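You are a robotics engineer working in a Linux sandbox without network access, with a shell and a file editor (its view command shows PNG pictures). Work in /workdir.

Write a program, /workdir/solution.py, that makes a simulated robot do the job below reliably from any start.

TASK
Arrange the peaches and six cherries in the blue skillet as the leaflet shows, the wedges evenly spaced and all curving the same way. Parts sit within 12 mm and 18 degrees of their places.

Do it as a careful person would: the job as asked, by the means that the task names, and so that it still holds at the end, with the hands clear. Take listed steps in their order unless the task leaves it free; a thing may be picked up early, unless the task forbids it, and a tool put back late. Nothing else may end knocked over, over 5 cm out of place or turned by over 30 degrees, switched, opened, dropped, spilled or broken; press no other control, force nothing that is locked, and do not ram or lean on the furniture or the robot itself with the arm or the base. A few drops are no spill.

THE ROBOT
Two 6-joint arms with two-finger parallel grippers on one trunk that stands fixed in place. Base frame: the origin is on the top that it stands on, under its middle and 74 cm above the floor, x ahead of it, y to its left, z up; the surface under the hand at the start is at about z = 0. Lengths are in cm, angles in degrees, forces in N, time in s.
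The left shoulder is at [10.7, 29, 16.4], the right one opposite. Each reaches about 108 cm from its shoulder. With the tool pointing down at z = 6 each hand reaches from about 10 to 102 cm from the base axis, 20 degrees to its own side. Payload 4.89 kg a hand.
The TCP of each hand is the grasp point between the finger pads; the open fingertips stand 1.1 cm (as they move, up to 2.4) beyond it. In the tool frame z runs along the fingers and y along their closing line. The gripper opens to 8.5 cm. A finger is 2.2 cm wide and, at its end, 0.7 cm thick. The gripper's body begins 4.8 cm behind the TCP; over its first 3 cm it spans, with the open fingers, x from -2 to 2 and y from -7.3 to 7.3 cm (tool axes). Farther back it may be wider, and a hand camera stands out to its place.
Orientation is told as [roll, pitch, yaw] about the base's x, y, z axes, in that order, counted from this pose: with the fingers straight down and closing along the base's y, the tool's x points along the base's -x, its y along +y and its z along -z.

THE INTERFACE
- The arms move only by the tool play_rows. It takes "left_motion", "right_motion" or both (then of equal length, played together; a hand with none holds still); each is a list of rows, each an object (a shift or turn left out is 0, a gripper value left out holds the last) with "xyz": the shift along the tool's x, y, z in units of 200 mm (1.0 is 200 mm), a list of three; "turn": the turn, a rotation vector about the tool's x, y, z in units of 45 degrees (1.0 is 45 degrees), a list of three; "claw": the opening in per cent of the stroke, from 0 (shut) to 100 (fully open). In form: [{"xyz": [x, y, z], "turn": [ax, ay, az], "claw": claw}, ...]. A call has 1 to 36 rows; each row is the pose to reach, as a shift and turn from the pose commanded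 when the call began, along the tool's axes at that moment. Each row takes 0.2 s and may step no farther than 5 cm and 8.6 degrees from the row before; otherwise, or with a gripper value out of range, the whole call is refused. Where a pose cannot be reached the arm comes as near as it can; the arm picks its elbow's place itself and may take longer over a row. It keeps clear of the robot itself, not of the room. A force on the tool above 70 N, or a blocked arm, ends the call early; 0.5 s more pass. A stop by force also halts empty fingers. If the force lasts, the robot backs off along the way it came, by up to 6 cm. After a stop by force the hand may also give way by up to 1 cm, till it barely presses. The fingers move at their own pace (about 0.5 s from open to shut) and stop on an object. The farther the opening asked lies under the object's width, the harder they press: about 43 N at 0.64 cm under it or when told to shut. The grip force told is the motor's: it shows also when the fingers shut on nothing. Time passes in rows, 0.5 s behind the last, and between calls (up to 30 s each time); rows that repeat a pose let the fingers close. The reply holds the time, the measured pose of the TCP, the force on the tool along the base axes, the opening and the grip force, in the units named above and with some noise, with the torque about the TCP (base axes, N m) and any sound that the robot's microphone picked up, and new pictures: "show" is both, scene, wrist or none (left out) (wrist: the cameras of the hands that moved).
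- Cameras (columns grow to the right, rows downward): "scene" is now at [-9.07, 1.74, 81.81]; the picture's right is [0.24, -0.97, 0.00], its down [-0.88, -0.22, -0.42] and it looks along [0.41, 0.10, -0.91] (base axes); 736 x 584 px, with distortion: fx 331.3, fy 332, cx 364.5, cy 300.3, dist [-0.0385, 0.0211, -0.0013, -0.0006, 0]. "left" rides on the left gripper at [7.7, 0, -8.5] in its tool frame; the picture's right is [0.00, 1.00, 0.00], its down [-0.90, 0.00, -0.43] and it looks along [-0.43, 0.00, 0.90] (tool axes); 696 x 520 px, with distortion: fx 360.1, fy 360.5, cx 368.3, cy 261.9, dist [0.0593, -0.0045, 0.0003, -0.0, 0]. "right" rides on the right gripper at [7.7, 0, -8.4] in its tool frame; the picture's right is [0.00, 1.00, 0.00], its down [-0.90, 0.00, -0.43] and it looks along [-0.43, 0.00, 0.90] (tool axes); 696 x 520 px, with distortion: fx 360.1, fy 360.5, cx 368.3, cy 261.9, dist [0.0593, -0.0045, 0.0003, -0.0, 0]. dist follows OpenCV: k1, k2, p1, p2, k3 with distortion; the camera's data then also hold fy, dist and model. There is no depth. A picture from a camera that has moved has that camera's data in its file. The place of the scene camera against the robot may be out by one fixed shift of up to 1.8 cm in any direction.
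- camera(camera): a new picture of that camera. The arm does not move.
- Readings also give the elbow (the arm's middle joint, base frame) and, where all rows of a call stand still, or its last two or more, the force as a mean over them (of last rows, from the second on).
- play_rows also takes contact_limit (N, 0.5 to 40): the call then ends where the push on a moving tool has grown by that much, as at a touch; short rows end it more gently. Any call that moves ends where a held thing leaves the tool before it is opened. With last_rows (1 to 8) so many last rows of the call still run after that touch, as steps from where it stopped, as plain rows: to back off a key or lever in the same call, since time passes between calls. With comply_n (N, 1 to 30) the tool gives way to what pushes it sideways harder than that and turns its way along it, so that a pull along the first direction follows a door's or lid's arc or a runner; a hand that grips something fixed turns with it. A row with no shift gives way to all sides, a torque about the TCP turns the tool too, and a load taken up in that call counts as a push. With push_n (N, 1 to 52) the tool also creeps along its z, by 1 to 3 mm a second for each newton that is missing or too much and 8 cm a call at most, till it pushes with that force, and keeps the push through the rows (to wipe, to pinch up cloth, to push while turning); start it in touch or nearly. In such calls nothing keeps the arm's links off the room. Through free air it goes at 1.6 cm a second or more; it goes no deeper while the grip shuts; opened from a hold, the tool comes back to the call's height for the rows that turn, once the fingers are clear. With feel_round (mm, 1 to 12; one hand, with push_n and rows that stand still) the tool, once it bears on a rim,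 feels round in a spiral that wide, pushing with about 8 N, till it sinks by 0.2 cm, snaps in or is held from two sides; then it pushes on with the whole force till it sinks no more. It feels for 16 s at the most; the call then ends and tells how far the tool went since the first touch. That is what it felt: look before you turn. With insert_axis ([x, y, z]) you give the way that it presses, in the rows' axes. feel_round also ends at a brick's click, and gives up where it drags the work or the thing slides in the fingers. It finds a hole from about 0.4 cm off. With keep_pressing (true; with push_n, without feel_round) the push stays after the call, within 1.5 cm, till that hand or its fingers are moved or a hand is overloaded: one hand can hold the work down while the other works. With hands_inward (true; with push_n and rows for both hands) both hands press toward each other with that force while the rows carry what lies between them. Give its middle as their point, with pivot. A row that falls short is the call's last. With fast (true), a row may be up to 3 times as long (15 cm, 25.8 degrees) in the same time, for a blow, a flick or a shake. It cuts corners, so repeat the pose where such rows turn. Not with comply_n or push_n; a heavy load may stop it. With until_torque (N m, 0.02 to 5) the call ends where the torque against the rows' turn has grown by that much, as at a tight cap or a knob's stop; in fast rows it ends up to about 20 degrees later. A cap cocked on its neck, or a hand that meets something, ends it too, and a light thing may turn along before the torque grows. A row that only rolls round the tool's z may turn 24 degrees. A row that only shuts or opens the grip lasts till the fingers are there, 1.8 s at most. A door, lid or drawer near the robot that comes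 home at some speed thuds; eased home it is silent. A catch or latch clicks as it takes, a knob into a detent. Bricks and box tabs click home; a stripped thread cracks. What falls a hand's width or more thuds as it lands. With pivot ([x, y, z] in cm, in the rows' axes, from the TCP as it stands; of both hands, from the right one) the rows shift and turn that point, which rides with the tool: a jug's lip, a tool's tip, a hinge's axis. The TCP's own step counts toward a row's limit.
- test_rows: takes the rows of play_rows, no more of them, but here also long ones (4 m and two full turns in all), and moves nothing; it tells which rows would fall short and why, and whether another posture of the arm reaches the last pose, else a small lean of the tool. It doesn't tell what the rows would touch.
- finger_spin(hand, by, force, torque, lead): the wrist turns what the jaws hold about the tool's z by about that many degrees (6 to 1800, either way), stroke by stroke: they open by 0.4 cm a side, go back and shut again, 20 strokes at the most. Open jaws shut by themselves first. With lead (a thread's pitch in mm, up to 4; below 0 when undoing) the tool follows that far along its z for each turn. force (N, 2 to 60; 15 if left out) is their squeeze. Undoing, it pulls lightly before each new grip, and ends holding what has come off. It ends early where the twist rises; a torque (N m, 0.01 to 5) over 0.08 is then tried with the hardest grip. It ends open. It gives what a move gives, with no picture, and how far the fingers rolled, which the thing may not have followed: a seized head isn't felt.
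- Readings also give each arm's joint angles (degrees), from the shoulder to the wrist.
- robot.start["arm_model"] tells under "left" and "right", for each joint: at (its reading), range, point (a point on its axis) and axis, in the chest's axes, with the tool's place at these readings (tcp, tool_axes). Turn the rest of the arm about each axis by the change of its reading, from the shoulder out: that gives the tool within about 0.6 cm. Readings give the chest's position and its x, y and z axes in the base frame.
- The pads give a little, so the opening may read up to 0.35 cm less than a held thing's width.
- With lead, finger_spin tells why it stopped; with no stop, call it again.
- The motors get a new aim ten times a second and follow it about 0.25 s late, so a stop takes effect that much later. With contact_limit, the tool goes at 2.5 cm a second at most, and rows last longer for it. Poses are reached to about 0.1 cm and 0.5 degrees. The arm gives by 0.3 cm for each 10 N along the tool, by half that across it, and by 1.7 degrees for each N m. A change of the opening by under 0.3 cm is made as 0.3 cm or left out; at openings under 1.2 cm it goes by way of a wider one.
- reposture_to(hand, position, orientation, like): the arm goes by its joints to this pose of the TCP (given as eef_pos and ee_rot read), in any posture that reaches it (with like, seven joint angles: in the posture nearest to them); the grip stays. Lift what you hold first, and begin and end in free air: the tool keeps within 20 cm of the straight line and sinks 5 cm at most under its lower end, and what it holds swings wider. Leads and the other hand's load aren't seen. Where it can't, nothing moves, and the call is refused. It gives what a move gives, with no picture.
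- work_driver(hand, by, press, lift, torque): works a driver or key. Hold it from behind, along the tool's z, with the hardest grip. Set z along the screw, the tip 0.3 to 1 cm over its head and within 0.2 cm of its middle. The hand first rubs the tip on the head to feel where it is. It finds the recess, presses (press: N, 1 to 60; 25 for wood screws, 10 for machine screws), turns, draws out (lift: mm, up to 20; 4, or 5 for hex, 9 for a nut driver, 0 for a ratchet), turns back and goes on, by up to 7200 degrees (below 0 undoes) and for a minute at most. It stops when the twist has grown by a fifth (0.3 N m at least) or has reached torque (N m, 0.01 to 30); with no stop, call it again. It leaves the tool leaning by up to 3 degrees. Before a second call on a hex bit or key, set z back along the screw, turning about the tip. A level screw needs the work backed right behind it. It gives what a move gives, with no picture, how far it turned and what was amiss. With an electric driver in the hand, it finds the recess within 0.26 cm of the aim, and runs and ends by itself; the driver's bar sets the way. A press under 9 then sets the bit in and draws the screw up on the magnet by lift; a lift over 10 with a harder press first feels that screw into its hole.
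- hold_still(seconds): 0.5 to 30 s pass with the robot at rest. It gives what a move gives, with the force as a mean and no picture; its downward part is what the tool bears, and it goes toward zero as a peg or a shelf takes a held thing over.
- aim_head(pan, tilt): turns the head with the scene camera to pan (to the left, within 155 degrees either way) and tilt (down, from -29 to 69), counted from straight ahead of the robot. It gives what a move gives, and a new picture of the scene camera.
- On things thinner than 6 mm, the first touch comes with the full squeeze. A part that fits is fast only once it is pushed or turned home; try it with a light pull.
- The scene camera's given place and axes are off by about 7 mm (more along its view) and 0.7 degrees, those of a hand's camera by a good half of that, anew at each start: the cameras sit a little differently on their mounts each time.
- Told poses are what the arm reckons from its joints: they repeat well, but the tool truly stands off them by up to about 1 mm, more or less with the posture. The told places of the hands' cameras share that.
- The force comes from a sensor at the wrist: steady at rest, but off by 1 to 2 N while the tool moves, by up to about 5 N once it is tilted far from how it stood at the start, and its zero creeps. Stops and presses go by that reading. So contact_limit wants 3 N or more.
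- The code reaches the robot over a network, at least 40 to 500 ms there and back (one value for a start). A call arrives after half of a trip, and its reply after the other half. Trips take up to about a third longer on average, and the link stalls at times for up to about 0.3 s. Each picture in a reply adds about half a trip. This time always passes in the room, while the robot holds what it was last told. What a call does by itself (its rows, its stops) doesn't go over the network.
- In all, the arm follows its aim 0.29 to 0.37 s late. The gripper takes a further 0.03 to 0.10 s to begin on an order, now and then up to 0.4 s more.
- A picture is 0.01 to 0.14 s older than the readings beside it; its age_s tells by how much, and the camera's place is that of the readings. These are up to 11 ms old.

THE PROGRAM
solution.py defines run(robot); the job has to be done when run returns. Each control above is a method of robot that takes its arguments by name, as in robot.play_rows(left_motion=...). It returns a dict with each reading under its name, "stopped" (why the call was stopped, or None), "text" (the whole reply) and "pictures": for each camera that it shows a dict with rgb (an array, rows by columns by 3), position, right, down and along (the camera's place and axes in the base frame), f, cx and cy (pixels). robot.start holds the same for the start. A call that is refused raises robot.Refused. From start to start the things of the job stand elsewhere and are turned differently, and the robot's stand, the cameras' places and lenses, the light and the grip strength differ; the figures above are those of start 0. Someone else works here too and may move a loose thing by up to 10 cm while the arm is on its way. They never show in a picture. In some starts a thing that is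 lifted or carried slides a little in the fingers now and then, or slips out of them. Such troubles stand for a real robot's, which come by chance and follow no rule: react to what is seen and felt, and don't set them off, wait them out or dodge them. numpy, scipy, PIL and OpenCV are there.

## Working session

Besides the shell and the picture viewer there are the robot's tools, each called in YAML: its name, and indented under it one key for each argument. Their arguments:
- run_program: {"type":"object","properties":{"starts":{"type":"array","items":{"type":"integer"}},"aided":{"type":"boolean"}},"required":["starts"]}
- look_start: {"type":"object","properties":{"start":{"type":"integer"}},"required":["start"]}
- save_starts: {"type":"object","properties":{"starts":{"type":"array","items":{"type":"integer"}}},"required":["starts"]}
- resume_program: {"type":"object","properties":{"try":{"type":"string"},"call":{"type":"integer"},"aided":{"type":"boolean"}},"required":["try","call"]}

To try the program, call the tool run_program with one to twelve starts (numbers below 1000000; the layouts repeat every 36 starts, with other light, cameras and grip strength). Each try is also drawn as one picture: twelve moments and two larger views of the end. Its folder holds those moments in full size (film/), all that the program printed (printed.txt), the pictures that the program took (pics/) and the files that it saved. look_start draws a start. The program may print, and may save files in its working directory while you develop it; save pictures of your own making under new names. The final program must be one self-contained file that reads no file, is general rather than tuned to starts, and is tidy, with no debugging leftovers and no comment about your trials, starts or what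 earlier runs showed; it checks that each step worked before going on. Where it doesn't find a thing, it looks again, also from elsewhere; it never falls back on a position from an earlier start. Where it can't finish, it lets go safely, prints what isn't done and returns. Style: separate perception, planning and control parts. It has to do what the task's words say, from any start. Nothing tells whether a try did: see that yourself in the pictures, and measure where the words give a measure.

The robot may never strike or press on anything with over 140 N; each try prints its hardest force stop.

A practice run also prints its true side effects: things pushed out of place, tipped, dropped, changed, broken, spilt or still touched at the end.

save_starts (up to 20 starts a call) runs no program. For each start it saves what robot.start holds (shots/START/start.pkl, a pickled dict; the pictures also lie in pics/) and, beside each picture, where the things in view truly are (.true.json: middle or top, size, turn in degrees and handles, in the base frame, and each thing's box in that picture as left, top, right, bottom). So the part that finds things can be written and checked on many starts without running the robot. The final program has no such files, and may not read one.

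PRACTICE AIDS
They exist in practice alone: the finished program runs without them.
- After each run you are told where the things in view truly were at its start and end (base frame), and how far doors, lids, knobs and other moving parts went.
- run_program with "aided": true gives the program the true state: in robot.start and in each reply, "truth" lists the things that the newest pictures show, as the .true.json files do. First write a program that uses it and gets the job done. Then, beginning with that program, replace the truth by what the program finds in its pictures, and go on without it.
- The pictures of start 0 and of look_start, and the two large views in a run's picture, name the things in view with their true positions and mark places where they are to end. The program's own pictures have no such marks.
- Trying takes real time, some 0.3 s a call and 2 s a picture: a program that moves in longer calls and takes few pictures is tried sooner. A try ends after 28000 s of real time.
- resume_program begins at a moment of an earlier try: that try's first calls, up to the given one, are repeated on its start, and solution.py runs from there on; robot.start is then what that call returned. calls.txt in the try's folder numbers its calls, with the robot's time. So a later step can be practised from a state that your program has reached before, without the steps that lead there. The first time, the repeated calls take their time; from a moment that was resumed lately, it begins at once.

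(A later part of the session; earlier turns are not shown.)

```bash
cd /workdir && cat src/50_control.py src/60_job.py
```

```text
# ======================================================================================
# Control
# ======================================================================================

class Trouble(Exception):
    """A step did not go as planned, so that the worktop has to be looked over again."""


def spaced(start, way, step):
    """The way cut into steps that are short enough for one row each."""
    steps = []
    for goal in way:
        if steps and mismatch(start, goal) < 0.01:
            continue
        swing = Rotation.from_matrix(start.R.T @ goal.R).as_rotvec(degrees=True)
        count = max(1, math.ceil(np.linalg.norm(goal.p - start.p) / step), math.ceil(np.linalg.norm(swing) / 8))
        steps += [Pose(start.p + (goal.p - start.p) * share,
                       start.R @ Rotation.from_rotvec(swing * share, degrees=True).as_matrix())
                  for share in np.arange(1, count + 1) / count]
        start = goal
    return steps


class Arm:
    """One arm with its gripper and its camera."""

    MOST_ROWS = 36
    HEIGHTS = TRAVEL_HEIGHT, 18, 26

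    def __init__(self, robot, side):
        self.robot, self.side = robot, side
        self.kinematics = Kinematics(robot.start['arm_model'][side], np.array(robot.start['chest position']))
        self.rest = Pose(self.kinematics.base + [31, 6 if side == 'left' else -6, 33], tool_axes(0))
        self.misfit, self.white = None, None
        self.load, self.taken_from = None, None
        self.tried = []
        self.read(robot.start)
        self.aim = self.pose

    def read(self, reply):
        axes = Rotation.from_euler('xyz', reply[self.side + '_ee_rot'], degrees=True).as_matrix() @ TOOL_DOWN
        self.pose = Pose(np.array(reply[self.side + '_eef_pos'], float), axes)
        self.gap, self.grip = reply[self.side + '_finger_gap'], reply[self.side + '_gripper_force']

    def look(self):
        data = self.robot.camera(camera=self.side)['pictures'][self.side]
        hand = self.pose.p + fingertip_corners(self.pose.R, self.gap + 0.6)
        if self.load:
            hand = np.vstack([hand + self.pose.R @ [side, 0, 1] for side in (-3, 3)])
        picture = Picture(data, self.misfit, self.white, hand)
        self.white = picture.white
        return picture

    # ------------------------------------------------------------ moving

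    def rows(self, poses, gap=None):
        """The poses as rows. Their turns run on past half a turn, as the way through them does."""
        to_tool, rows, before = self.aim.R.T, [], np.zeros(3)
        for pose in poses:
            swing = Rotation.from_matrix(to_tool @ pose.R).as_rotvec(degrees=True)
            if np.linalg.norm(swing - before) > 180:
                swing -= 360 * swing / max(np.linalg.norm(swing), 1e-9)
            before = swing
            rows.append({'xyz': (to_tool @ (pose.p - self.aim.p) / 20).tolist(), 'turn': (swing / 45).tolist()})
            if gap is not None:
                rows[-1]['claw'] = 100 * gap / OPEN
        return {self.side + '_motion': rows}

    def play(self, poses, gap=None, **options):
        """One call of the robot. Returns why it stopped early, or None."""
        try:
            reply = self.robot.play_rows(**self.rows(poses, gap), **options)
        except self.robot.Refused as refusal:
            raise Trouble(f'a move was refused ({refusal})') from refusal
        self.read(reply)
        arrived = not reply['stopped'] and mismatch(self.pose, poses[-1]) < 0.6
        self.aim = poses[-1] if arrived else self.pose
        return reply['stopped']

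    def move(self, way, gap=None, step=4.5, contact=None):
        """Go through these poses. Returns False if the contact force was met before the end."""
        steps = spaced(self.aim, way, step)
        options = {} if contact is None else {'contact_limit': contact}
        for _ in range(12):
            batch = steps[:self.MOST_ROWS]
            stopped = self.play(batch, gap, **options)
            if self.load and not self.holds(self.load):
                lost, self.load = self.load, None
                raise Trouble(f'the {lost.name} slipped out of the jaws')
            if not stopped:
                done = len(batch)
            elif 'left the tool' in stopped:
                done = int(np.argmin([mismatch(self.aim, pose) for pose in batch]))
            elif contact and 'as much as was asked' in stopped:
                return False
            else:
                raise Trouble(stopped)
            if done == len(steps):
                return True
            steps = spaced(self.aim, steps[done:], step + 0.01)
        raise Trouble(f'the {self.side} arm keeps being stopped')

    def short_rows(self, way):
        """The numbers of the poses on a way that the robot says it would not reach."""
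        try:
            listed = re.search(r'fall short: row ([\d, ]+)', self.robot.test_rows(**self.rows(way))['text'])
        except self.robot.Refused:
            return [len(way)]
        return [int(number) for number in re.findall(r'\d+', listed.group(1))] if listed else []

    def can_go(self, poses):
        """Whether the robot says that the arm gets down to and through these poses, not yet tried twice in vain."""
        if sum(mismatch(poses[0], other) < 0.8 for other in self.tried) > 1:
            return False
        *across, above, _ = self.kinematics.route(self.aim, poses[0], self.HEIGHTS[-1])
        return max(self.short_rows([*across, above, poses[0].raised(4), *poses]), default=0) <= len(across)

    def travel(self, pose, gap=None):
        """Go to a pose by the lowest way that is clear. The jaws narrow on setting out, but widen on arrival."""
        widen = gap is not None and gap > self.gap + 1.5
        for height in self.HEIGHTS:
            way = self.kinematics.route(self.aim, pose, height)
            if not self.short_rows(way):
                break
        self.move(way, None if widen else gap)
        if widen or mismatch(self.pose, pose) > 0.6:
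            self.move([pose], gap)
        if mismatch(self.pose, pose) > 0.6:
            raise Trouble(f'the {self.side} arm fell short')

    def rise(self):
        """Go straight up to the height of travel, gently at first."""
        lifts = [lift for lift in (0.5, 1.4, 2.5) if self.aim.p[2] + lift < TRAVEL_HEIGHT]
        self.move([self.aim.raised(lift) for lift in lifts] + [hover(self.aim)])

    def descend(self, pose):
        """Come down on a pose, feeling for anything in the way. Returns how far above it the hand stops."""
        self.move([hover(pose, self.aim.p[2] - 1), pose.raised(2.4), *(pose.raised(0.4 * n) for n in range(5, -1, -1))],
                  contact=3.5)
        return self.aim.p[2] - pose.p[2]

    # ------------------------------------------------------------ handling fruit

    def jaws(self, gap):
        self.play([self.aim], gap)

    def holds(self, kind):
        return self.grip > 1.0 and self.gap > kind.asked_gap + 0.03

    def close_on(self, stance):
        """Close the jaws round a piece. At a wedge they feel for the floor first, and stay just above it."""
        kind = stance.piece.kind
        if kind is WEDGE:
            self.move([stance.pose.raised(-0.7)], step=0.1, contact=3)
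            lift = self.aim.p[2] - stance.pose.p[2] + 0.15
            for gaps in ((kind.open_gap,), (2.3,), (kind.near_gap, kind.held_gap)):
                self.move([grasp_pose(stance.piece, stance.hold, gap).raised(lift) for gap in gaps], gaps[0])
        else:
            self.jaws(kind.near_gap)
        self.jaws(kind.asked_gap)

    def take(self, stance):
        """Take a piece, starting above it with open jaws."""
        kind = stance.piece.kind
        if self.descend(stance.pose.raised(0.4 if kind is WEDGE else 0)) > 0.25:
            self.tried.append(stance.pose)
            raise Trouble(f'a finger met something at the {kind.name}')
        self.close_on(stance)
        if not self.holds(kind):
            self.tried.append(stance.pose)
            self.move([stance.pose.raised(0.3)], kind.open_gap)
            raise Trouble(f'the jaws did not get the {kind.name}')
        self.load, self.taken_from = kind, stance
        self.rise()

    def put(self, stance, wherever_it_lands=False):
        """Set the held piece down, starting above its place. Returns False if something is in the way."""
        kind = self.load
        pose = grasp_pose(stance.piece, stance.hold, kind.held_gap).raised(0.2 if kind is WEDGE else 0.05)
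        down = self.descend(pose) < 0.9 or wherever_it_lands
        if down:
            self.load = None
            self.jaws(kind.release_gap)
        self.rise()
        return down

    def unload(self):
        """Put back what the hand holds, and come up."""
        if self.load:
            self.travel(hover(self.taken_from.pose))
            self.put(self.taken_from, wherever_it_lands=True)
        self.rise()

    def stroke(self, stroke):
        """Make a stroke lightly, starting above it. It is made higher if a fingertip comes down on a low edge."""
        self.tried.append(stroke.poses[0])
        early = self.descend(stroke.poses[0].raised(0.2))
        if early > 1.0:
            raise Trouble('a fingertip met something on its way down')
        first, *rest = [pose.raised(early + 0.35 if early > 0.05 else 0) for pose in stroke.poses]
        self.move([first], stroke.gap)
        if not self.move(rest, step=0.4, contact=4):
            self.move(spaced(self.aim, [first], 0.5)[:1])
        if stroke.slack:
            self.move([self.aim.raised(0.35)], stroke.gap + stroke.slack)
        self.rise()


# ======================================================================================
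# The job
# ======================================================================================

AIMED, ALLOWED = (0.6, 9.0), (1.0, 15.0)  # how far off and how far turned a piece may lie
MOST_MOVES, MOST_TROUBLES = 150, 30


class NoView(Trouble):
    """A hand cannot get over a place to look at it."""


class Impasse(Trouble):
    """A trouble that trying again is unlikely to mend."""


def fits(piece, place, tolerance):
    distance, angle = tolerance
    turned = abs(wrap(piece.yaw - place.yaw)) if place.kind is WEDGE else 0
    return piece.kind is place.kind and apart(piece.at, place.at) <= distance and turned <= angle


class Job:
    def __init__(self, robot):
        self.robot = robot
        self.left, self.right = Arm(robot, 'left'), Arm(robot, 'right')
        self.busy = [self.left, self.right]
        self.world = None
        self.tries = Counter()
        self.steps_done, self.inspected = 0, False

    # ------------------------------------------------------------ taking turns

    def clear_hands(self, but=None):
        for arm in [arm for arm in self.busy if arm is not but]:
            arm.move([hover(arm.aim, arm.rest.p[2])])
            arm.travel(arm.rest)
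            self.busy.remove(arm)

    def use(self, arm):
        """A planner for this arm, with the other one out of its way."""
        self.clear_hands(but=arm)
        self.busy = [arm]
        return Planner(self.world, arm.kinematics, arm.can_go)

    def arm_at(self, point):
        return self.left if point[1] > self.world.skillet.centre[1] else self.right

    # ------------------------------------------------------------ looking

    def view(self, arm, point, height, spin=None):
        pose = self.use(arm).view(point, height, arm.aim.spin if spin is None else spin)
        if pose is None:
            raise NoView(f'the {arm.side} hand finds no place to look from')
        arm.travel(pose, None if arm.load else OPEN)
        return arm.look()

    def two_views(self, arm, point, spin):
        """Two pictures of a place from side by side, the nearer one first."""
        sides = sorted((point + side * heading(spin + 90) for side in (-5, 5)), key=lambda side: apart(side, arm.aim.p))
        return [self.view(arm, side, 26, spin) for side in sides]

    def note_pieces(self, pictures):
        self.world.pieces = find_pieces(pictures, self.world)

    def look_at(self, arm, point):
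        outward = arm.kinematics.outward(point)
        self.note_pieces(self.two_views(arm, point, outward + 180 * (abs(wrap(arm.aim.spin - outward)) > 90)))

    def look_again(self, arm, piece):
        """The piece as the hand over it sees it now."""
        now = follow(arm.look(), self.world, piece)
        self.world.pieces.remove(piece)
        if now is None:
            raise Trouble(f'the {piece.kind.name} does not lie as it should')
        self.world.pieces.append(now)
        return now

    def find_dishes(self):
        """The skillet and the trays as the head sees them, looking other ways while one is missing."""
        self.clear_hands()
        worlds = []
        for pan, tilt in ((0, 65), (20, 60), (-20, 60), (0, 50)):
            picture = Picture(self.robot.aim_head(pan=pan, tilt=tilt)['pictures']['scene'])
            centre = spot_skillet(picture)
            handle = None if centre is None else find_handle(picture, centre)
            if handle is not None:
                worlds.append(World(Skillet(centre, handle), find_trays(picture)))
                if len(worlds[-1].trays) > 1:
                    break
        if not worlds:
            raise Impasse('the skillet is not to be seen')
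        return max(worlds, key=lambda world: len(world.trays))

    def measure_skillet(self, arm):
        skillet = self.world.skillet
        pictures = self.two_views(arm, skillet.centre, skillet.handle + 90)
        rough = spot_skillet(pictures[0])
        centres = [] if rough is None else [fit_rim(picture, rough, 2.0) for picture in pictures]
        if not centres or any(centre is None for centre in centres):
            raise Trouble('the skillet is not where it was')
        centre = np.mean(centres, axis=0)
        if arm.misfit is None:
            views = pictures + [self.view(arm, centre, 16, arm.aim.spin + 120) for _ in range(2)]
            arm.misfit, centre = calibrate(views, centre)
            pictures = [Picture(picture.data, arm.misfit, arm.white, picture.hand) for picture in pictures]
        handles = [handle for picture in pictures if (handle := find_handle(picture, centre)) is not None]
        handle = bearing(sum(map(heading, handles))) if handles else skillet.handle
        self.world.pieces = [piece for piece in self.world.pieces if not self.world.in_skillet(piece.at)]
        self.world.skillet = Skillet(centre, handle)
        self.note_pieces(pictures)
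        self.inspected = True

    def measure_tray(self, arm, index):
        for _ in range(3):
            tray = self.world.trays[index]
            middle = tray.mean(axis=0)
            short_side = min(tray[1] - tray[0], tray[2] - tray[1], key=np.linalg.norm)
            pictures = self.two_views(arm, middle, bearing(short_side * np.sign(short_side[0])))
            seen = min(find_trays(pictures[0]), key=lambda other: apart(other.mean(axis=0), middle), default=tray)
            self.world.trays[index] = seen
            if apart(seen.mean(axis=0), middle) < 3.5:
                break
        self.note_pieces(pictures)

    def look_over(self, arm):
        """Measure the skillet and the trays on this arm's side, with the fruit in and near them."""
        self.measure_skillet(arm)
        for index, tray in enumerate(self.world.trays):
            if self.arm_at(tray.mean(axis=0)) is arm:
                with suppress(NoView):
                    self.measure_tray(arm, index)

    def survey(self):
        self.world = self.find_dishes()
        for arm in (self.left, self.right):
            self.look_over(arm)

    def search(self, kind):
        """Look all round the dishes until one more piece of a kind turns up."""
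        def count():
            return sum(piece.kind is kind for piece in self.world.pieces)

        known, centre = count(), self.world.skillet.centre
        spots = []
        for spot in [*centre + around(4) * 15, *along_outline(self.world.dishes_outline(), 3), centre]:
            if all(apart(spot, other) > 13 for other in spots):
                spots.append(spot)
        while spots and count() <= known:
            spots.sort(key=lambda spot: -apart(spot, self.busy[0].aim.p))
            spot = spots.pop()
            with suppress(NoView):
                self.note_pieces(self.two_views(self.arm_at(spot), spot, bearing(centre - spot)))
        if count() <= known:
            raise Impasse(f'a {kind.name} is missing')

    # ------------------------------------------------------------ moving fruit

    def fetch(self, arm, piece, stance):
        """Take a piece up. Returns False if a closer look calls for a new plan."""
        arm.travel(hover(stance.pose), piece.kind.open_gap)
        now = self.look_again(arm, piece)
        if not fits(now, piece, ALLOWED):
            return False
        swing = wrap(now.yaw - piece.yaw) if piece.kind is WEDGE else 0
        seen = replace(stance.piece, at=now.at, yaw=stance.piece.yaw + swing)
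        arm.take(replace(stance, piece=seen, pose=grasp_pose(seen, stance.hold, piece.kind.open_gap)))
        self.world.pieces.remove(now)
        return True

    def deliver(self, arm, hold, step, index):
        """Set the held piece down on a place, making sure that the skillet has not moved."""
        for attempt in range(3):
            place = self.world.pattern()[step][index]
            stance = self.use(arm).place_stance(place, hold, None)
            if stance is None:
                raise Trouble(f'there is no room for the {place.kind.name}')
            arm.travel(hover(stance.pose))
            centre = fit_rim(arm.look(), self.world.skillet.centre, 0.8)
            unmoved = centre is not None and apart(centre, self.world.skillet.centre) < 0.4
            if (unmoved or attempt) and arm.put(stance, wherever_it_lands=attempt > 0):
                self.tries[step, index] += 1
                self.world.pieces.append(stance.piece)
                self.look_again(arm, stance.piece)
                return
            self.measure_skillet(arm)

    def bring(self, arm, step, unfilled, pieces):
        """Bring one of these pieces to one of a step's places, if any can be brought."""
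        planner, places = self.use(arm), self.world.pattern()[step]
        ready = [piece for piece in pieces if piece.lies_flat and piece.kind is places[0].kind]
        for index, choice in planner.order(places, unfilled, ready) if ready else []:
            transfer = planner.transfer(choice, places[index])
            if transfer:
                piece, stance = transfer
                if self.fetch(arm, piece, stance):
                    self.deliver(arm, stance.hold, step, index)
                return True
        return False

    def park(self, arm, piece):
        """Carry a piece to a spot where it has room, if that can be done."""
        stances = self.use(arm).parking(piece)
        if stances and self.fetch(arm, piece, stances[0]):
            arm.travel(hover(stances[1].pose))
            arm.put(stances[1], wherever_it_lands=True)
            self.look_at(arm, stances[1].piece.at)
        return bool(stances)

    def work_on(self, arm, piece, stroke):
        """Make a stroke on a piece, if there is one, and see what came of it."""
        if stroke is None:
            return False
        arm.travel(hover(stroke.poses[0]), stroke.gap + stroke.slack)
        now = self.look_again(arm, piece)
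        if fits(now, piece, AIMED):
            shift = now.at - piece.at
            arm.stroke(replace(stroke, poses=[pose.shifted(shift) for pose in stroke.poses]))
            self.world.pieces[self.world.pieces.index(now)] = stroke.outcome
            self.look_at(arm, stroke.outcome.at)
        return True

    def shift(self, arm, planner, piece, least_gain):
        """Turn or push a piece so that it is better to be taken, if that can be done."""
        stroke = planner.swivel(piece, least_gain) if piece.kind is WEDGE and piece.lies_flat else None
        return self.work_on(arm, piece, stroke or planner.nudge(piece, least_gain))

    def free(self, arm, pieces, places):
        """Do something for one of these pieces, none of which can be brought to one of the places as it lies."""
        planner = self.use(arm)
        planner.aim_at(places)
        for piece in sorted(pieces, key=lambda piece: planner.shortfall(piece, piece)):
            if (piece.is_boat and self.work_on(arm, piece, planner.scoop(piece, piece))
                    or (piece.is_boat or self.world.in_skillet(piece.at)) and self.park(arm, piece)
                    or self.shift(arm, planner, piece, least_gain=0.3)):
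                return True
        return False

    def make_room(self, arm, piece, place):
        """Take away a neighbour that bars the way to a piece or to its place, or else shift the piece."""
        planner = self.use(arm)
        barred = place if any(planner.pick_stance(piece, hold) for hold in holds_for(piece)) else piece
        neighbours = [other for other in self.world.pieces
                      if other is not piece and other.kind is not HALF and apart(other.at, barred.at) < 8]
        return (any(self.park(arm, other) for other in sorted(neighbours, key=lambda other: apart(other.at, barred.at)))
                or self.shift(arm, planner, piece, least_gain=-1.0))

    # ------------------------------------------------------------ the steps of the leaflet

    def sort_out(self):
        """The indices of the places that are not filled, step by step, and the pieces that lie in no place."""
        unfilled, loose = [], list(self.world.pieces)
        for step, places in enumerate(self.world.pattern()):
            unfilled.append([])
            for index, place in enumerate(places):
                tolerance = AIMED if step >= self.steps_done and self.tries[step, index] < 2 else ALLOWED
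                settled = next((piece for piece in loose if piece.lies_flat and fits(piece, place, tolerance)), None)
                if settled:
                    loose.remove(settled)
                else:
                    unfilled[step].append(index)
        return unfilled, loose

    def advance(self, step, unfilled, loose):
        """Do one thing toward filling a step's places. Fruit astray in the skillet is seen to first."""
        place, *_ = places = [self.world.pattern()[step][index] for index in unfilled]
        astray = [piece for piece in loose if self.world.in_skillet(piece.at)]
        wanted = [piece for piece in loose if piece.kind is place.kind]
        pieces = astray or [piece for piece in wanted if self.world.on_a_dish(piece.at)] or wanted
        if not pieces:
            return self.search(place.kind)
        first = self.busy[0] if astray else self.arm_at(pieces[0].at)
        arms = sorted((self.left, self.right), key=lambda arm: arm is not first)
        if not (any(self.bring(arm, step, unfilled, pieces) or self.free(arm, pieces, places) for arm in arms)
                or any(self.make_room(arm, pieces[0], place) for arm in arms)):
            raise Impasse(f'there is no way to bring a {place.kind.name}')

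    def go_on(self):
        """Make the next move. A step counts as done once a fresh look has shown it so."""
        unfilled, loose = self.sort_out()
        step = next((step for step, indices in enumerate(unfilled) if indices), len(unfilled))
        if (step > self.steps_done or step == len(unfilled)) and not self.inspected:
            self.measure_skillet(self.busy[0])
        elif step == len(unfilled):
            return False
        else:
            self.steps_done = max(self.steps_done, step)
            try:
                self.advance(step, unfilled[step], loose)
            finally:
                self.inspected = False
        return True

    def take_stock(self):
        """Free the hands and see how things lie: from near by if that will do, else from scratch."""
        for arm in self.busy:
            arm.unload()
        if self.world and len(self.busy) == 1 and self.left.misfit is not None and self.right.misfit is not None:
            with suppress(Trouble):
                return self.look_over(self.busy[0])
        self.survey()

    def arrange(self):
        troubles, troubled = Counter(), True
        for _ in range(MOST_MOVES):
            try:
                if troubled:
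                    self.take_stock()
                troubled = False
                if not self.go_on():
                    return
            except Trouble as trouble:
                print(f'Trouble: {trouble}.')
                troubled = True
                troubles[str(trouble)] += 1
                if sum(troubles.values()) > MOST_TROUBLES or troubles[str(trouble)] > 2 and isinstance(trouble, Impasse):
                    return

    def finish(self):
        """Let go, take the hands clear, and say what is not done."""
        with suppress(Trouble):
            for arm in self.busy:
                arm.unload()
        with suppress(Trouble):
            self.clear_hands()
        if self.world is None:
            print('Not done: the skillet was not found, so no fruit was laid.')
            return
        self.steps_done = len(self.world.pattern())
        missing = [f'{len(indices)} of {len(places)} places for a {places[0].kind.name} are not filled'
                   for indices, places in zip(self.sort_out()[0], self.world.pattern()) if indices]
        print('Not done: ' + '; '.join(missing) + '.' if missing else 'The fruit lies as the leaflet shows.')


def run(robot):
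    job = Job(robot)
    try:
        job.arrange()
    finally:
        job.finish()
```

```bash
cd /workdir && cat tmp/build.sh tmp/mk.sh tmp/tr.sh dev/harness.py; echo ------; cat tmp/lib.py; echo ------; cat tmp/ed.py; echo -----; cat tmp/lay.py; echo ----; cat dev/e36.py; ls dev tmp; ls
```

```text
#!/bin/bash
# usage: build.sh [python lines to append]
cd /workdir; cat src/*.py dev/harness.py > solution.py; [ -n "$1" ] && echo -e "$1" >> solution.py; python3 -m pyflakes solution.py 2>/dev/null; python3 -c "compile(open('solution.py').read(),'s','exec')"
#!/bin/bash
# usage: mk.sh dev/eNN.py "extra lines"
cd /workdir; cat src/*.py $1 > solution.py; echo -e "$2" >> solution.py; python3 -c "compile(open('solution.py').read(),'s','exec')"
#!/bin/bash
# usage: tr.sh run from to  : condensed trace
awk -v a=${2:-0} -v b=${3:-99999} '$1>=a && $1<=b' /workdir/runs/$1/trace.txt | grep -v -E '^ *[0-9]+ +[0-9.]+ +(\. |\? |seen .*(err 0\.[0-2]. -?[0-3] tilt (25|0) |None$)|count|measure_|look_over|take_stock|look_again|advance|bring|take |put |stroke|-> False|fetch|free )' | awk '{ $2=""; print }' | uniq -f1 | cut -c1-170


# ---- dev harness
import pickle, time as _time, traceback
np.set_printoptions(precision=2, suppress=True, linewidth=200)
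DEV = {'truth': [], 'n': 0, 'time': 0, 'log': [], 'depth': 0}
SEED = 0
_TR = open('trace.txt', 'w')
def trace(*a):
    print('%4d %6.1f' % (DEV['n'], DEV['time']), ' ' * DEV['depth'], *a, file=_TR, flush=True)
INJECT = {'peach wedge': 0.0, 'cherry': 0.0, 'peach half': 0.0}
def inject(kw):
    s = 'left' if 'left_motion' in kw else 'right'; arm = getattr(DEV['job'], s); rows = kw[s + '_motion']
    far = np.linalg.norm(np.array(rows[-1]['xyz'])) > 0.4
    if arm.load and far and 'contact_limit' not in kw and arm.aim.p[2] > 10 and DEV['rng'].random() < INJECT[arm.load.name] and DEV['drops'] < 7:
        k = int(len(rows) * DEV['rng'].uniform(0.1, 1.0)); DEV['drops'] += 1
        for row in rows[k:]: row['claw'] = 100 * (arm.load.held_gap + 0.8) / 8.5
        trace('INJECTED DROP', k, len(rows))
class Spy:
    def __init__(self, robot):
        DEV['rng'] = np.random.default_rng(int(robot.start['pictures']['scene']['rgb'].sum()) + SEED); DEV['drops'] = 0
        self.r = robot; self.start = robot.start; self.Refused = robot.Refused
    def __getattr__(self, name):
        def call(**kw):
            DEV['n'] += 1
            if name == 'play_rows': inject(kw)
            r = getattr(self.r, name)(**kw)
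            DEV['time'] = r.get('time', DEV['time'])
            if r.get('pictures'):
                DEV['truth'] = r.get('truth', [])
                job = DEV.get('job')
                DEV['log'].append(dict(n=DEV['n'], cam=list(r['pictures']), truth=r.get('truth'), arms=job and {a.side: dict(misfit=a.misfit, white=a.white, p=a.pose.p, R=a.pose.R, gap=a.gap, load=a.load and a.load.name) for a in (job.left, job.right)},
                    world=job and job.world and dict(centre=job.world.skillet.centre, handle=job.world.skillet.handle, trays=list(job.world.trays), pieces=[(p.kind.name, p.at, p.yaw, p.roll, p.pitch, p.propped) for p in job.world.pieces])))
            if name == 'play_rows':
                s = 'left' if 'left_motion' in kw else 'right'
                trace('.', s[0], len(kw[s + '_motion']), np.array(r[s + '_eef_pos']), 'gap %.2f grip %.1f F' % (r[s + '_finger_gap'], r[s + '_gripper_force']), np.array(r[s + '_wrist_force']), (r['stopped'] or '')[:90], r.get('sound', ''))
            elif name == 'test_rows' and 'fall short' in r['text']:
                trace('?', r['text'][:130])
            return r
        return call
def _short(x):
    if isinstance(x, Piece): return '%s%s/%.0f' % (x.kind.name[-5:], x.at, wrap(x.yaw)) + ('' if x.lies_flat else ' roll %.0f pitch %.0f %s' % (x.roll, x.pitch, 'propped' * x.propped))
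    if isinstance(x, Stance): return '[%s s%d t%d c%.1f]' % (_short(x.piece), x.hold.spin, x.hold.tilt, x.cost)
    if isinstance(x, Stroke): return '%s[%s tilt %.0f gap %.1f len %.1f -> %s]' % ('swivel' if x.slack else 'scoop' if x.gap else 'push', x.poses[1].p - x.poses[1].back * 2.4, math.degrees(math.acos(min(1, x.poses[0].back[2]))), x.gap, apart(x.poses[1].p, x.poses[2].p), _short(x.outcome))
    if isinstance(x, Arm): return x.side
    if isinstance(x, Pose): return 'P%s' % x.p
    if isinstance(x, (list, tuple)): return '<%d>' % len(x) if len(x) > 3 else '(' + ' '.join(map(_short, x)) + ')'
    if isinstance(x, (Picture, World)): return ''
    if isinstance(x, Kind): return x.name
    if isinstance(x, float): return '%.2f' % x
    return str(x)[:70]
def _err(p):
    c = [t for t in DEV['truth'] or [] if KINDS.get(t['name']) is p.kind and apart(t['centre'], p.at) < 2.5]
    t = min(c, key=lambda t: apart(t['centre'], p.at), default=None)
    return t and 'err %.2f %.0f tilt %.0f z %.1f' % (apart(t['centre'], p.at), wrap(p.yaw - t['yaw']) * (p.kind is WEDGE), t.get('tilt', 0), t['centre'][2])
def _wrap(cls, name):
    f = getattr(cls, name, None)
    if f is None: return
    def g(self, *a, **k):
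        trace(name, *map(_short, a)); DEV['depth'] += 1
        try:
            r = f(self, *a, **k)
            if isinstance(r, Piece): trace('->', _short(r), _err(r))
            elif r is False: trace('-> False')
            return r
        except Trouble as e:
            trace('TROUBLE', e); raise
        finally: DEV['depth'] -= 1
    setattr(cls, name, g)
for _n in [n for n, v in vars(Job).items() if callable(v) and n not in ('__init__', 'use', 'arm_at', 'sort_out', 'clear_hands', 'places', 'go_on', 'view', 'two_views', 'note_pieces')]: _wrap(Job, _n)
for _n in ('take', 'put', 'stroke'): _wrap(Arm, _n)
_init = Job.__init__
def _init2(self, robot): DEV['job'] = self; _init(self, robot)
Job.__init__ = _init2
KINDS = {'peach wedge': WEDGE, 'peach half': HALF, 'candied cherry': CHERRY}
_note = Job.note_pieces
def _note2(self, pictures):
    old = list(self.world.pieces); _note(self, pictures)
    for p in self.world.pieces:
        if p in old: continue
        trace('  seen', _short(p), _err(p))
    trace('  count', dict(Counter(p.kind.name for p in self.world.pieces)))
Job.note_pieces = _note2
_run = run
def run(robot):
    t0 = _time.time()
    try: _run(Spy(robot))
    except Trouble as e: print('TROUBLE', e)
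    finally:
        job = DEV['job']
        pickle.dump(DEV['log'], open('log.pkl', 'wb'))
        if job.world: print('skillet', job.world.skillet.centre[:2], '%.1f' % job.world.skillet.handle, 'real %.0f' % (_time.time() - t0), 'cpu %.0f' % _time.process_time(), 'drops', DEV['drops'])
------
import glob,pickle,json,sys,time
exec(''.join(open(f).read() for f in sorted(glob.glob('/workdir/src/*.py'))))
np.set_printoptions(precision=2,suppress=True,linewidth=200)
def start(i): return pickle.load(open(f'/workdir/shots/{i}/start.pkl','rb'))
def things(s):
    T={}
    for f in glob.glob(f'/workdir/shots/{s}/pics/*.true.json'):
        d=json.load(open(f)); d=d if isinstance(d,list) else d.get('things',d)
        for t in d: T[(t['name'],tuple(t['centre']))]=t
    return list(T.values())
def load(png):
    d={k:(np.array(v) if isinstance(v,list) else v) for k,v in json.load(open(png[:-4]+'.json')).items()}
    d['rgb']=cv2.imread(png)[:,:,::-1].copy(); return d
def sheet(ims,k,path='/workdir/tmp/a.png',scale=1):
    ims=list(ims)
    while len(ims)%k: ims.append(np.zeros_like(ims[0]))
    im=np.vstack([np.hstack(ims[i:i+k]) for i in range(0,len(ims),k)])
    if scale!=1: im=cv2.resize(im,None,fx=scale,fy=scale,interpolation=cv2.INTER_AREA if scale<1 else cv2.INTER_NEAREST)
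    cv2.imwrite(path,im[:,:,::-1] if im.ndim==3 else im)
def runlog(run):
    D=glob.glob(f'/workdir/runs/{run}*')[0]; L=pickle.load(open(D+'/log.pkl','rb'))
    F=sorted([f for f in glob.glob(D+'/pics/*.png') if not f.split('/')[-1].startswith('000_')],key=lambda f:int(f.split('/')[-1].split('_')[0]))
    assert len(F)==len(L),(len(F),len(L))
    for l,f in zip(L,F): l['png']=f
    return L
def show(run,ns,k=3,scale=0.75):
    L=runlog(run); ims=[]
    for n in ns:
        l=min([l for l in L if l['cam']!=['scene']],key=lambda l:abs(l['n']-n)); im=cv2.imread(l['png'])[:,:,::-1].copy()
        cv2.putText(im,str(l['n']),(5,25),0,0.8,(255,255,0),2); ims.append(im)
    sheet(ims,k,scale=scale)
KINDS = {'peach wedge': WEDGE, 'peach half': HALF, 'candied cherry': CHERRY, 'cherry': CHERRY}
def cases(run):
    L=runlog(run); last=L[-1]['arms']
    for l in L:
        side=l['cam'][0]
        if side=='scene' or not l['world'] or l['arms'][side]['misfit'] is None: continue
        a=l['arms'][side]; w=l['world']
        world=World(Skillet(w['centre'],w['handle']),w['trays'],[Piece(KINDS[n],*r) for n,*r in w['pieces']])
        pic=Picture(load(l['png']),a['misfit'],a['white']); pic.hand=a['p']+fingertip_corners(a['R'],a['gap']+0.6); T=[]
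        if a['load']: pic.hand=np.vstack([pic.hand+a['R']@[s,0,1] for s in (-3,3)])
        for t in l['truth'] or []:
            if t['name'] in KINDS:
                k=KINDS[t['name']]; c=np.array(t['centre'],float); rest={WEDGE:0.6,HALF:1.2,CHERRY:0.8}[k]
                p=Piece(k,c-UP*rest,t['yaw']); p.t=t; T.append(p)
        yield l,pic,world,T
def sil(pic,piece):
    m=np.zeros(pic.rgb.shape[:2],np.uint8); px=pic.project(piece.surface)
    for a,b in zip(px,px[1:]): cv2.fillConvexPoly(m,cv2.convexHull(np.int32(np.vstack([a,b])*16)),1,cv2.LINE_8,4)
    return m
------
def sub(path,a,b):
    path='/workdir/src/'+path if not path.startswith('/') else path
    s=open(path).read(); assert s.count(a)==1,(path,a,s.count(a)); open(path,'w').write(s.replace(a,b))
def between(path,a,b,new):
    path='/workdir/src/'+path if not path.startswith('/') else path
    s=open(path).read(); i=s.index(a); j=s.index(b,i) if b else len(s); open(path,'w').write(s[:i]+new+s[j:])
-----
exec(open('/workdir/tmp/lib.py').read())
LEAF=pickle.load(open('/workdir/tmp/leaflets.pkl','rb'))
def make(s):
    S=start(s); pic=Picture(S['pictures']['scene']); T=things(s)
    c=spot_skillet(pic); h=find_handle(pic,c) or -42
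    P=[Piece(KINDS[t['name']],np.array(t['centre'])-UP*{WEDGE:.6,HALF:1.2,CHERRY:.8}[KINDS[t['name']]],t['yaw']) for t in T if t['name'] in KINDS]
    xy=np.float32([p.at[:2] for p in P if p.kind is WEDGE]); (cx,cy),(a,b),ang=cv2.minAreaRect(xy)
    if a<b: a,b,ang=b,a,ang+90
    tray=np.column_stack([cv2.boxPoints(((cx,cy),(29.8,20.9),ang)),np.zeros(4)])
    others=[t for t in find_trays(pic) if t.mean(axis=0)[1]<c[1]]
    return S,World(Skillet(c,h),[tray]+others,P)
----

import json
np.set_printoptions(precision=2, suppress=True)
def cage_pose(piece,tilt,beta,gap,dx,h,dy):
    R=tool_axes(piece.yaw,tilt,piece.yaw+beta)
    middle=piece.at+dy*heading(piece.yaw+90)+dx*heading(piece.yaw)-R[:,2]*fingertip(gap)
    return Pose(np.append(middle[:2],piece.at[2]+h-fingertip_corners(R,gap)[:,2].min()),R)
def run(robot):
    rng=np.random.default_rng(int(robot.start['left_eef_pos'][0]*100)+SEED)
    L=Arm(robot,'left'); R=Arm(robot,'right')
    R.move([hover(R.aim,33)]); R.travel(R.rest); L.move([hover(L.aim,30)])
    D=[]; last=[]; mid=np.array([38,35,0.])
    for rnd in range(ROUNDS+1):
        L.travel(Pose(mid*[1,1,0]+UP*28,tool_axes(0)),6.5)
        W=[t for t in robot.camera(camera='left')['truth'] if t['name']=='peach wedge']
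        for d in last:
            t=min(W,key=lambda t:apart(t['centre'],d['c'])); d['after']=t['tilt']; d['moved']=((turn(UP,-d['yaw'])@(np.array(t['centre'])-d['c']))[:2]*[-d['s'],1]).round(1).tolist(); d['turned']=wrap(t['yaw']-d['yaw'])
        json.dump(D,open('D.json','w')); last=[]
        if rnd==ROUNDS: break
        mid=np.mean([t['centre'] for t in W],axis=0)
        for n,t in enumerate(W):
            if not 23<t['tilt']<27 or sorted(apart(o['centre'],t['centre']) for o in W)[1]<4.5 or (n+rnd//2)%2: continue
            c=np.array(t['centre']); piece=Piece(WEDGE,c-UP*0.6,t['yaw'])
            P=sample(rng); s=-1 if t['yaw']>-18 else 1
            roll=P['tilt']*math.sin(math.radians(P['beta'])); gap=2.35-0.029*roll+P['slack']; dy=0.1+roll*0.008
            beta=P['beta'] if s<0 else 180-P['beta']; dx=-s*P['dx']; wide=2.35-0.029*roll+1.35
            d=dict(P,c=c.tolist(),yaw=t['yaw'],s=s,gap=gap); pose=cage_pose(piece,P['tilt'],beta,wide,dx,P['h'],dy)
            try:
                L.move([hover(L.aim,7.5),hover(pose,7.5),pose.raised(2.5)],wide)
                if not L.move([pose],step=0.4,contact=3): raise Trouble('met')
                L.jaws(gap); d['grip']=L.grip
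                way=[cage_pose(replace(piece,yaw=piece.yaw+a),P['tilt'],beta,gap,dx,P['h'],dy) for a in np.linspace(0,s*P['turn'],math.ceil(P['turn']/5)+1)]
                if not L.move(way,contact=4): d['trouble']='contact'
                d['grip2']=L.grip
                L.move([L.aim.raised(0.35)],wide); L.move([L.aim.raised(1),L.aim.raised(3)])
            except Trouble as e:
                d['trouble']=str(e)[:60]; L.move([L.aim.raised(3)],3.6)
            D.append(d); last.append(d)
    print(len(D))
dev:
aided.py
base.py
base2.py
core.py
e1.py
e10.py
e11.py
e12.py
e13.py
e14.py
e15.py
e16.py
e17.py
e18.py
e19.py
e2.py
e20.py
e21.py
e22.py
e23.py
e24.py
e25.py
e26.py
e27.py
e28.py
e29.py
e3.py
e30.py
e31.py
e32.py
e33.py
e34.py
e35.py
e36.py
e37.py
e38.py
e4.py
e5.py
e6.py
e7.py
e8.py
e9.py
harness.py

tmp:
R.pkl
S.pkl
S2.pkl
a.png
b.png
ba.py
build.sh
c1.py
c2.py
c3.py
c4.py
cal_031_start0_left.pkl
cal_031_start0_right.pkl
cal_031_start13_left.pkl
cal_031_start13_right.pkl
col.py
ed.py
ed1.py
ed2.py
g1.py
g2.py
geo.py
k1.py
k2.py
k3.py
k4.py
kin.py
lay.py
leaf.py
leaf2.py
leaflets.pkl
lib.py
m_left_0.png
m_left_1.png
m_left_2.png
m_right_0.png
m_right_1.png
m_right_2.png
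m_scene_0.png
m_scene_1.png
m_scene_2.png
m_scene_3.png
m_scene_4.png
m_scene_5.png
mk.sh
montage.py
n1.py
n2.py
o1.txt
o2.txt
o_0.png
o_1.png
p1.py
p15.py
p2.py
p3.py
p4.py
p5.py
reach2.py
s1.py
s2.py
s3.py
self.pkl
sl.py
src_v1
src_v2
src_v3
src_v4
sz.py
t1.py
t2.py
t3.py
t4.py
tr.sh
v1.py
v2.py
v3.py
v4.py
v5.py
v6.py
v7.py
dev
pics
runs
shots
solution.py
src
start0
tmp
```

```bash
cd /workdir && ls runs | tail -30 | tr '\n' ' '; echo; grep -h -A8 -E "take \[wedge.*roll" runs/04*/trace.txt | cut -c1-150 | head -50; cat tmp/n2.py
```

```text
037_start13 038_start13 039_start13 040_start13 041_start19 041_start2 041_start21 041_start33 041_start34 041_start35 042_start0 042_start13 042_start15 043_start0 043_start13 043_start15 044_start13 044_start15 045_start0 045_start13 045_start15 046_start13 046_start15 046_start21 047_start19 047_start21 047_start33 048_start0 048_start13 048_start15 
1020 1323.1       take [wedge[27.87 23.17  0.5 ]/-100 roll -115 pitch 0  s0 t26 c3.0]
1021 1327.5        . l 8 [29.19 22.94  4.34] gap 3.04 grip 0.0 F [-0.1  1.   0.2] stopped in row 8 (left hand): the force on the tool changed by as mu
1021 1327.5        TROUBLE a finger met something at the peach wedge
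1021 1327.5       TROUBLE a finger met something at the peach wedge
1021 1327.5      TROUBLE a finger met something at the peach wedge
1021 1327.5     TROUBLE a finger met something at the peach wedge
1021 1327.5    TROUBLE a finger met something at the peach wedge
1021 1327.5   take_stock
1022 1329.1    . l 4 [29.18 22.93 11.  ] gap 3.04 grip 0.2 F [-0.2  1.1 -0.4]  
--
1172 1513.1       take [wedge[36.22  0.15  0.9 ]/115 roll -115 pitch 0  s0 t26 c0.9]
1173 1517.2        . l 8 [35.14 -0.43  4.3 ] gap 3.04 grip 0.2 F [ 1.2 -0.5 -0.8]  
1174 1519.4        . l 11 [35.13 -0.46  3.9 ] gap 3.04 grip 0.4 F [ 1.2 -0.6 -1.2] stopped in row 7 (left hand): the force on the tool changed by as m
1175 1520.4        . l 1 [35.04 -0.34  3.97] gap 3.04 grip 0.0 F [ 1.1 -1.2 -1.4]  
1176 1522.0        . l 1 [35.05 -0.36  3.94] gap 2.32 grip 0.0 F [ 1.2 -1.  -0.9]  
1177 1523.4        . l 2 [35.02 -0.36  3.76] gap 1.93 grip 0.0 F [ 1.4 -0.5 -1.3]  
1178 1524.7        . l 1 [35.04 -0.41  3.96] gap 1.36 grip 3.6 F [ 1.3 -0.8  3.5]  
1179 1526.0        . l 5 [34.96 -0.39  6.44] gap 1.24 grip 0.2 F [ 1.7 -0.4 -1.3] stopped in row 4 (left hand): the held thing left the tool; the comm
1179 1526.0        TROUBLE the peach wedge slipped out of the jaws
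--
1204 1550.7       take [wedge[35.86 -0.24  0.9 ]/-74 roll -85 pitch 0  s0 t26 c0.9]
1205 1554.8        . l 8 [37.09  0.17  4.3 ] gap 3.00 grip 0.0 F [-0.6  0.2 -0.1]  
1206 1557.0        . l 11 [37.13  0.16  3.88] gap 3.00 grip 0.1 F [-0.4  0.2  0.4] stopped in row 7 (left hand): the force on the tool changed by as m
1207 1558.0        . l 1 [37.12  0.16  3.99] gap 3.00 grip 0.1 F [-0.1  0.5  0.1]  
1208 1559.6        . l 1 [37.12  0.18  3.91] gap 2.28 grip 0.1 F [ 0.1  0.7 -0.1]  
1209 1560.8        . l 2 [37.12  0.16  3.79] gap 1.88 grip 0.1 F [-0.2  0.3  0. ]  
1210 1562.1        . l 1 [37.14  0.16  3.89] gap 1.52 grip 8.6 F [0.2 0.7 2.1]  
1211 1563.9        . l 5 [37.06  0.13 11.06] gap 1.52 grip 8.5 F [ 0.3  0.7 -0.5]  
1213 1567.2      . l 11 [28.1  30.51 11.07] gap 1.52 grip 9.5 F [ 0.3  0.7 -0.6]  
exec(open('/workdir/tmp/lay.py').read())
# offline walk through the whole job with the model as the oracle
for s in map(int,sys.argv[1:]):
    S,W=make(s); KL,KR=[Kinematics(S['arm_model'][a],np.array(S['chest position'])) for a in ('left','right')]
    t=time.time(); log=[]
    for step,places in enumerate(W.pattern()):
        places=W.pattern()[step]; kind=places[0].kind; K=KL if kind is WEDGE else KR
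        ok=lambda ps: all(K.leeway_down_to(p)>0 for p in ps)
        loose=[p for p in W.pieces if p.kind is kind]; unfilled=list(range(len(places))); n=0
        while loose and unfilled and n<25:
            pl=Planner(W,K,ok); done=False
            for i,choice in pl.order(places,unfilled,loose):
                tr=pl.transfer(choice,places[i])
                if tr:
                    put=pl.place_stance(places[i],tr[1].hold,tr[0]); W.pieces.remove(tr[0]); loose.remove(tr[0]); W.pieces.append(put.piece); unfilled.remove(i); done=True
                    log.append({WEDGE:'w' if tr[1].hold.spin==0 else 'W',HALF:'h',CHERRY:'c'}[kind]+('' if put.cost+tr[1].cost<3 else '(%.1f,%.1f)'%(tr[1].cost,put.cost))); break
            if done: continue
            pl.aim_at([places[i] for i in unfilled])
            for p in sorted(loose,key=lambda p:pl.shortfall(p,p)):
                st=(kind is WEDGE and pl.swivel(p,0.3)) or pl.nudge(p,0.3)
                if st:
                    log.append('%s%.0f'%('s' if st.slack else 'PUSH',st.outcome.yaw-p.yaw)); W.pieces[W.pieces.index(p)]=st.outcome; loose[loose.index(p)]=st.outcome; n+=1; break
            else: log.append('STUCK%s'%[(p.at[:2].round().tolist(),round(p.yaw)) for p in loose]+str(unfilled)); break
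    print(s,*log,'%.0fs'%(time.time()-t),flush=True)
```

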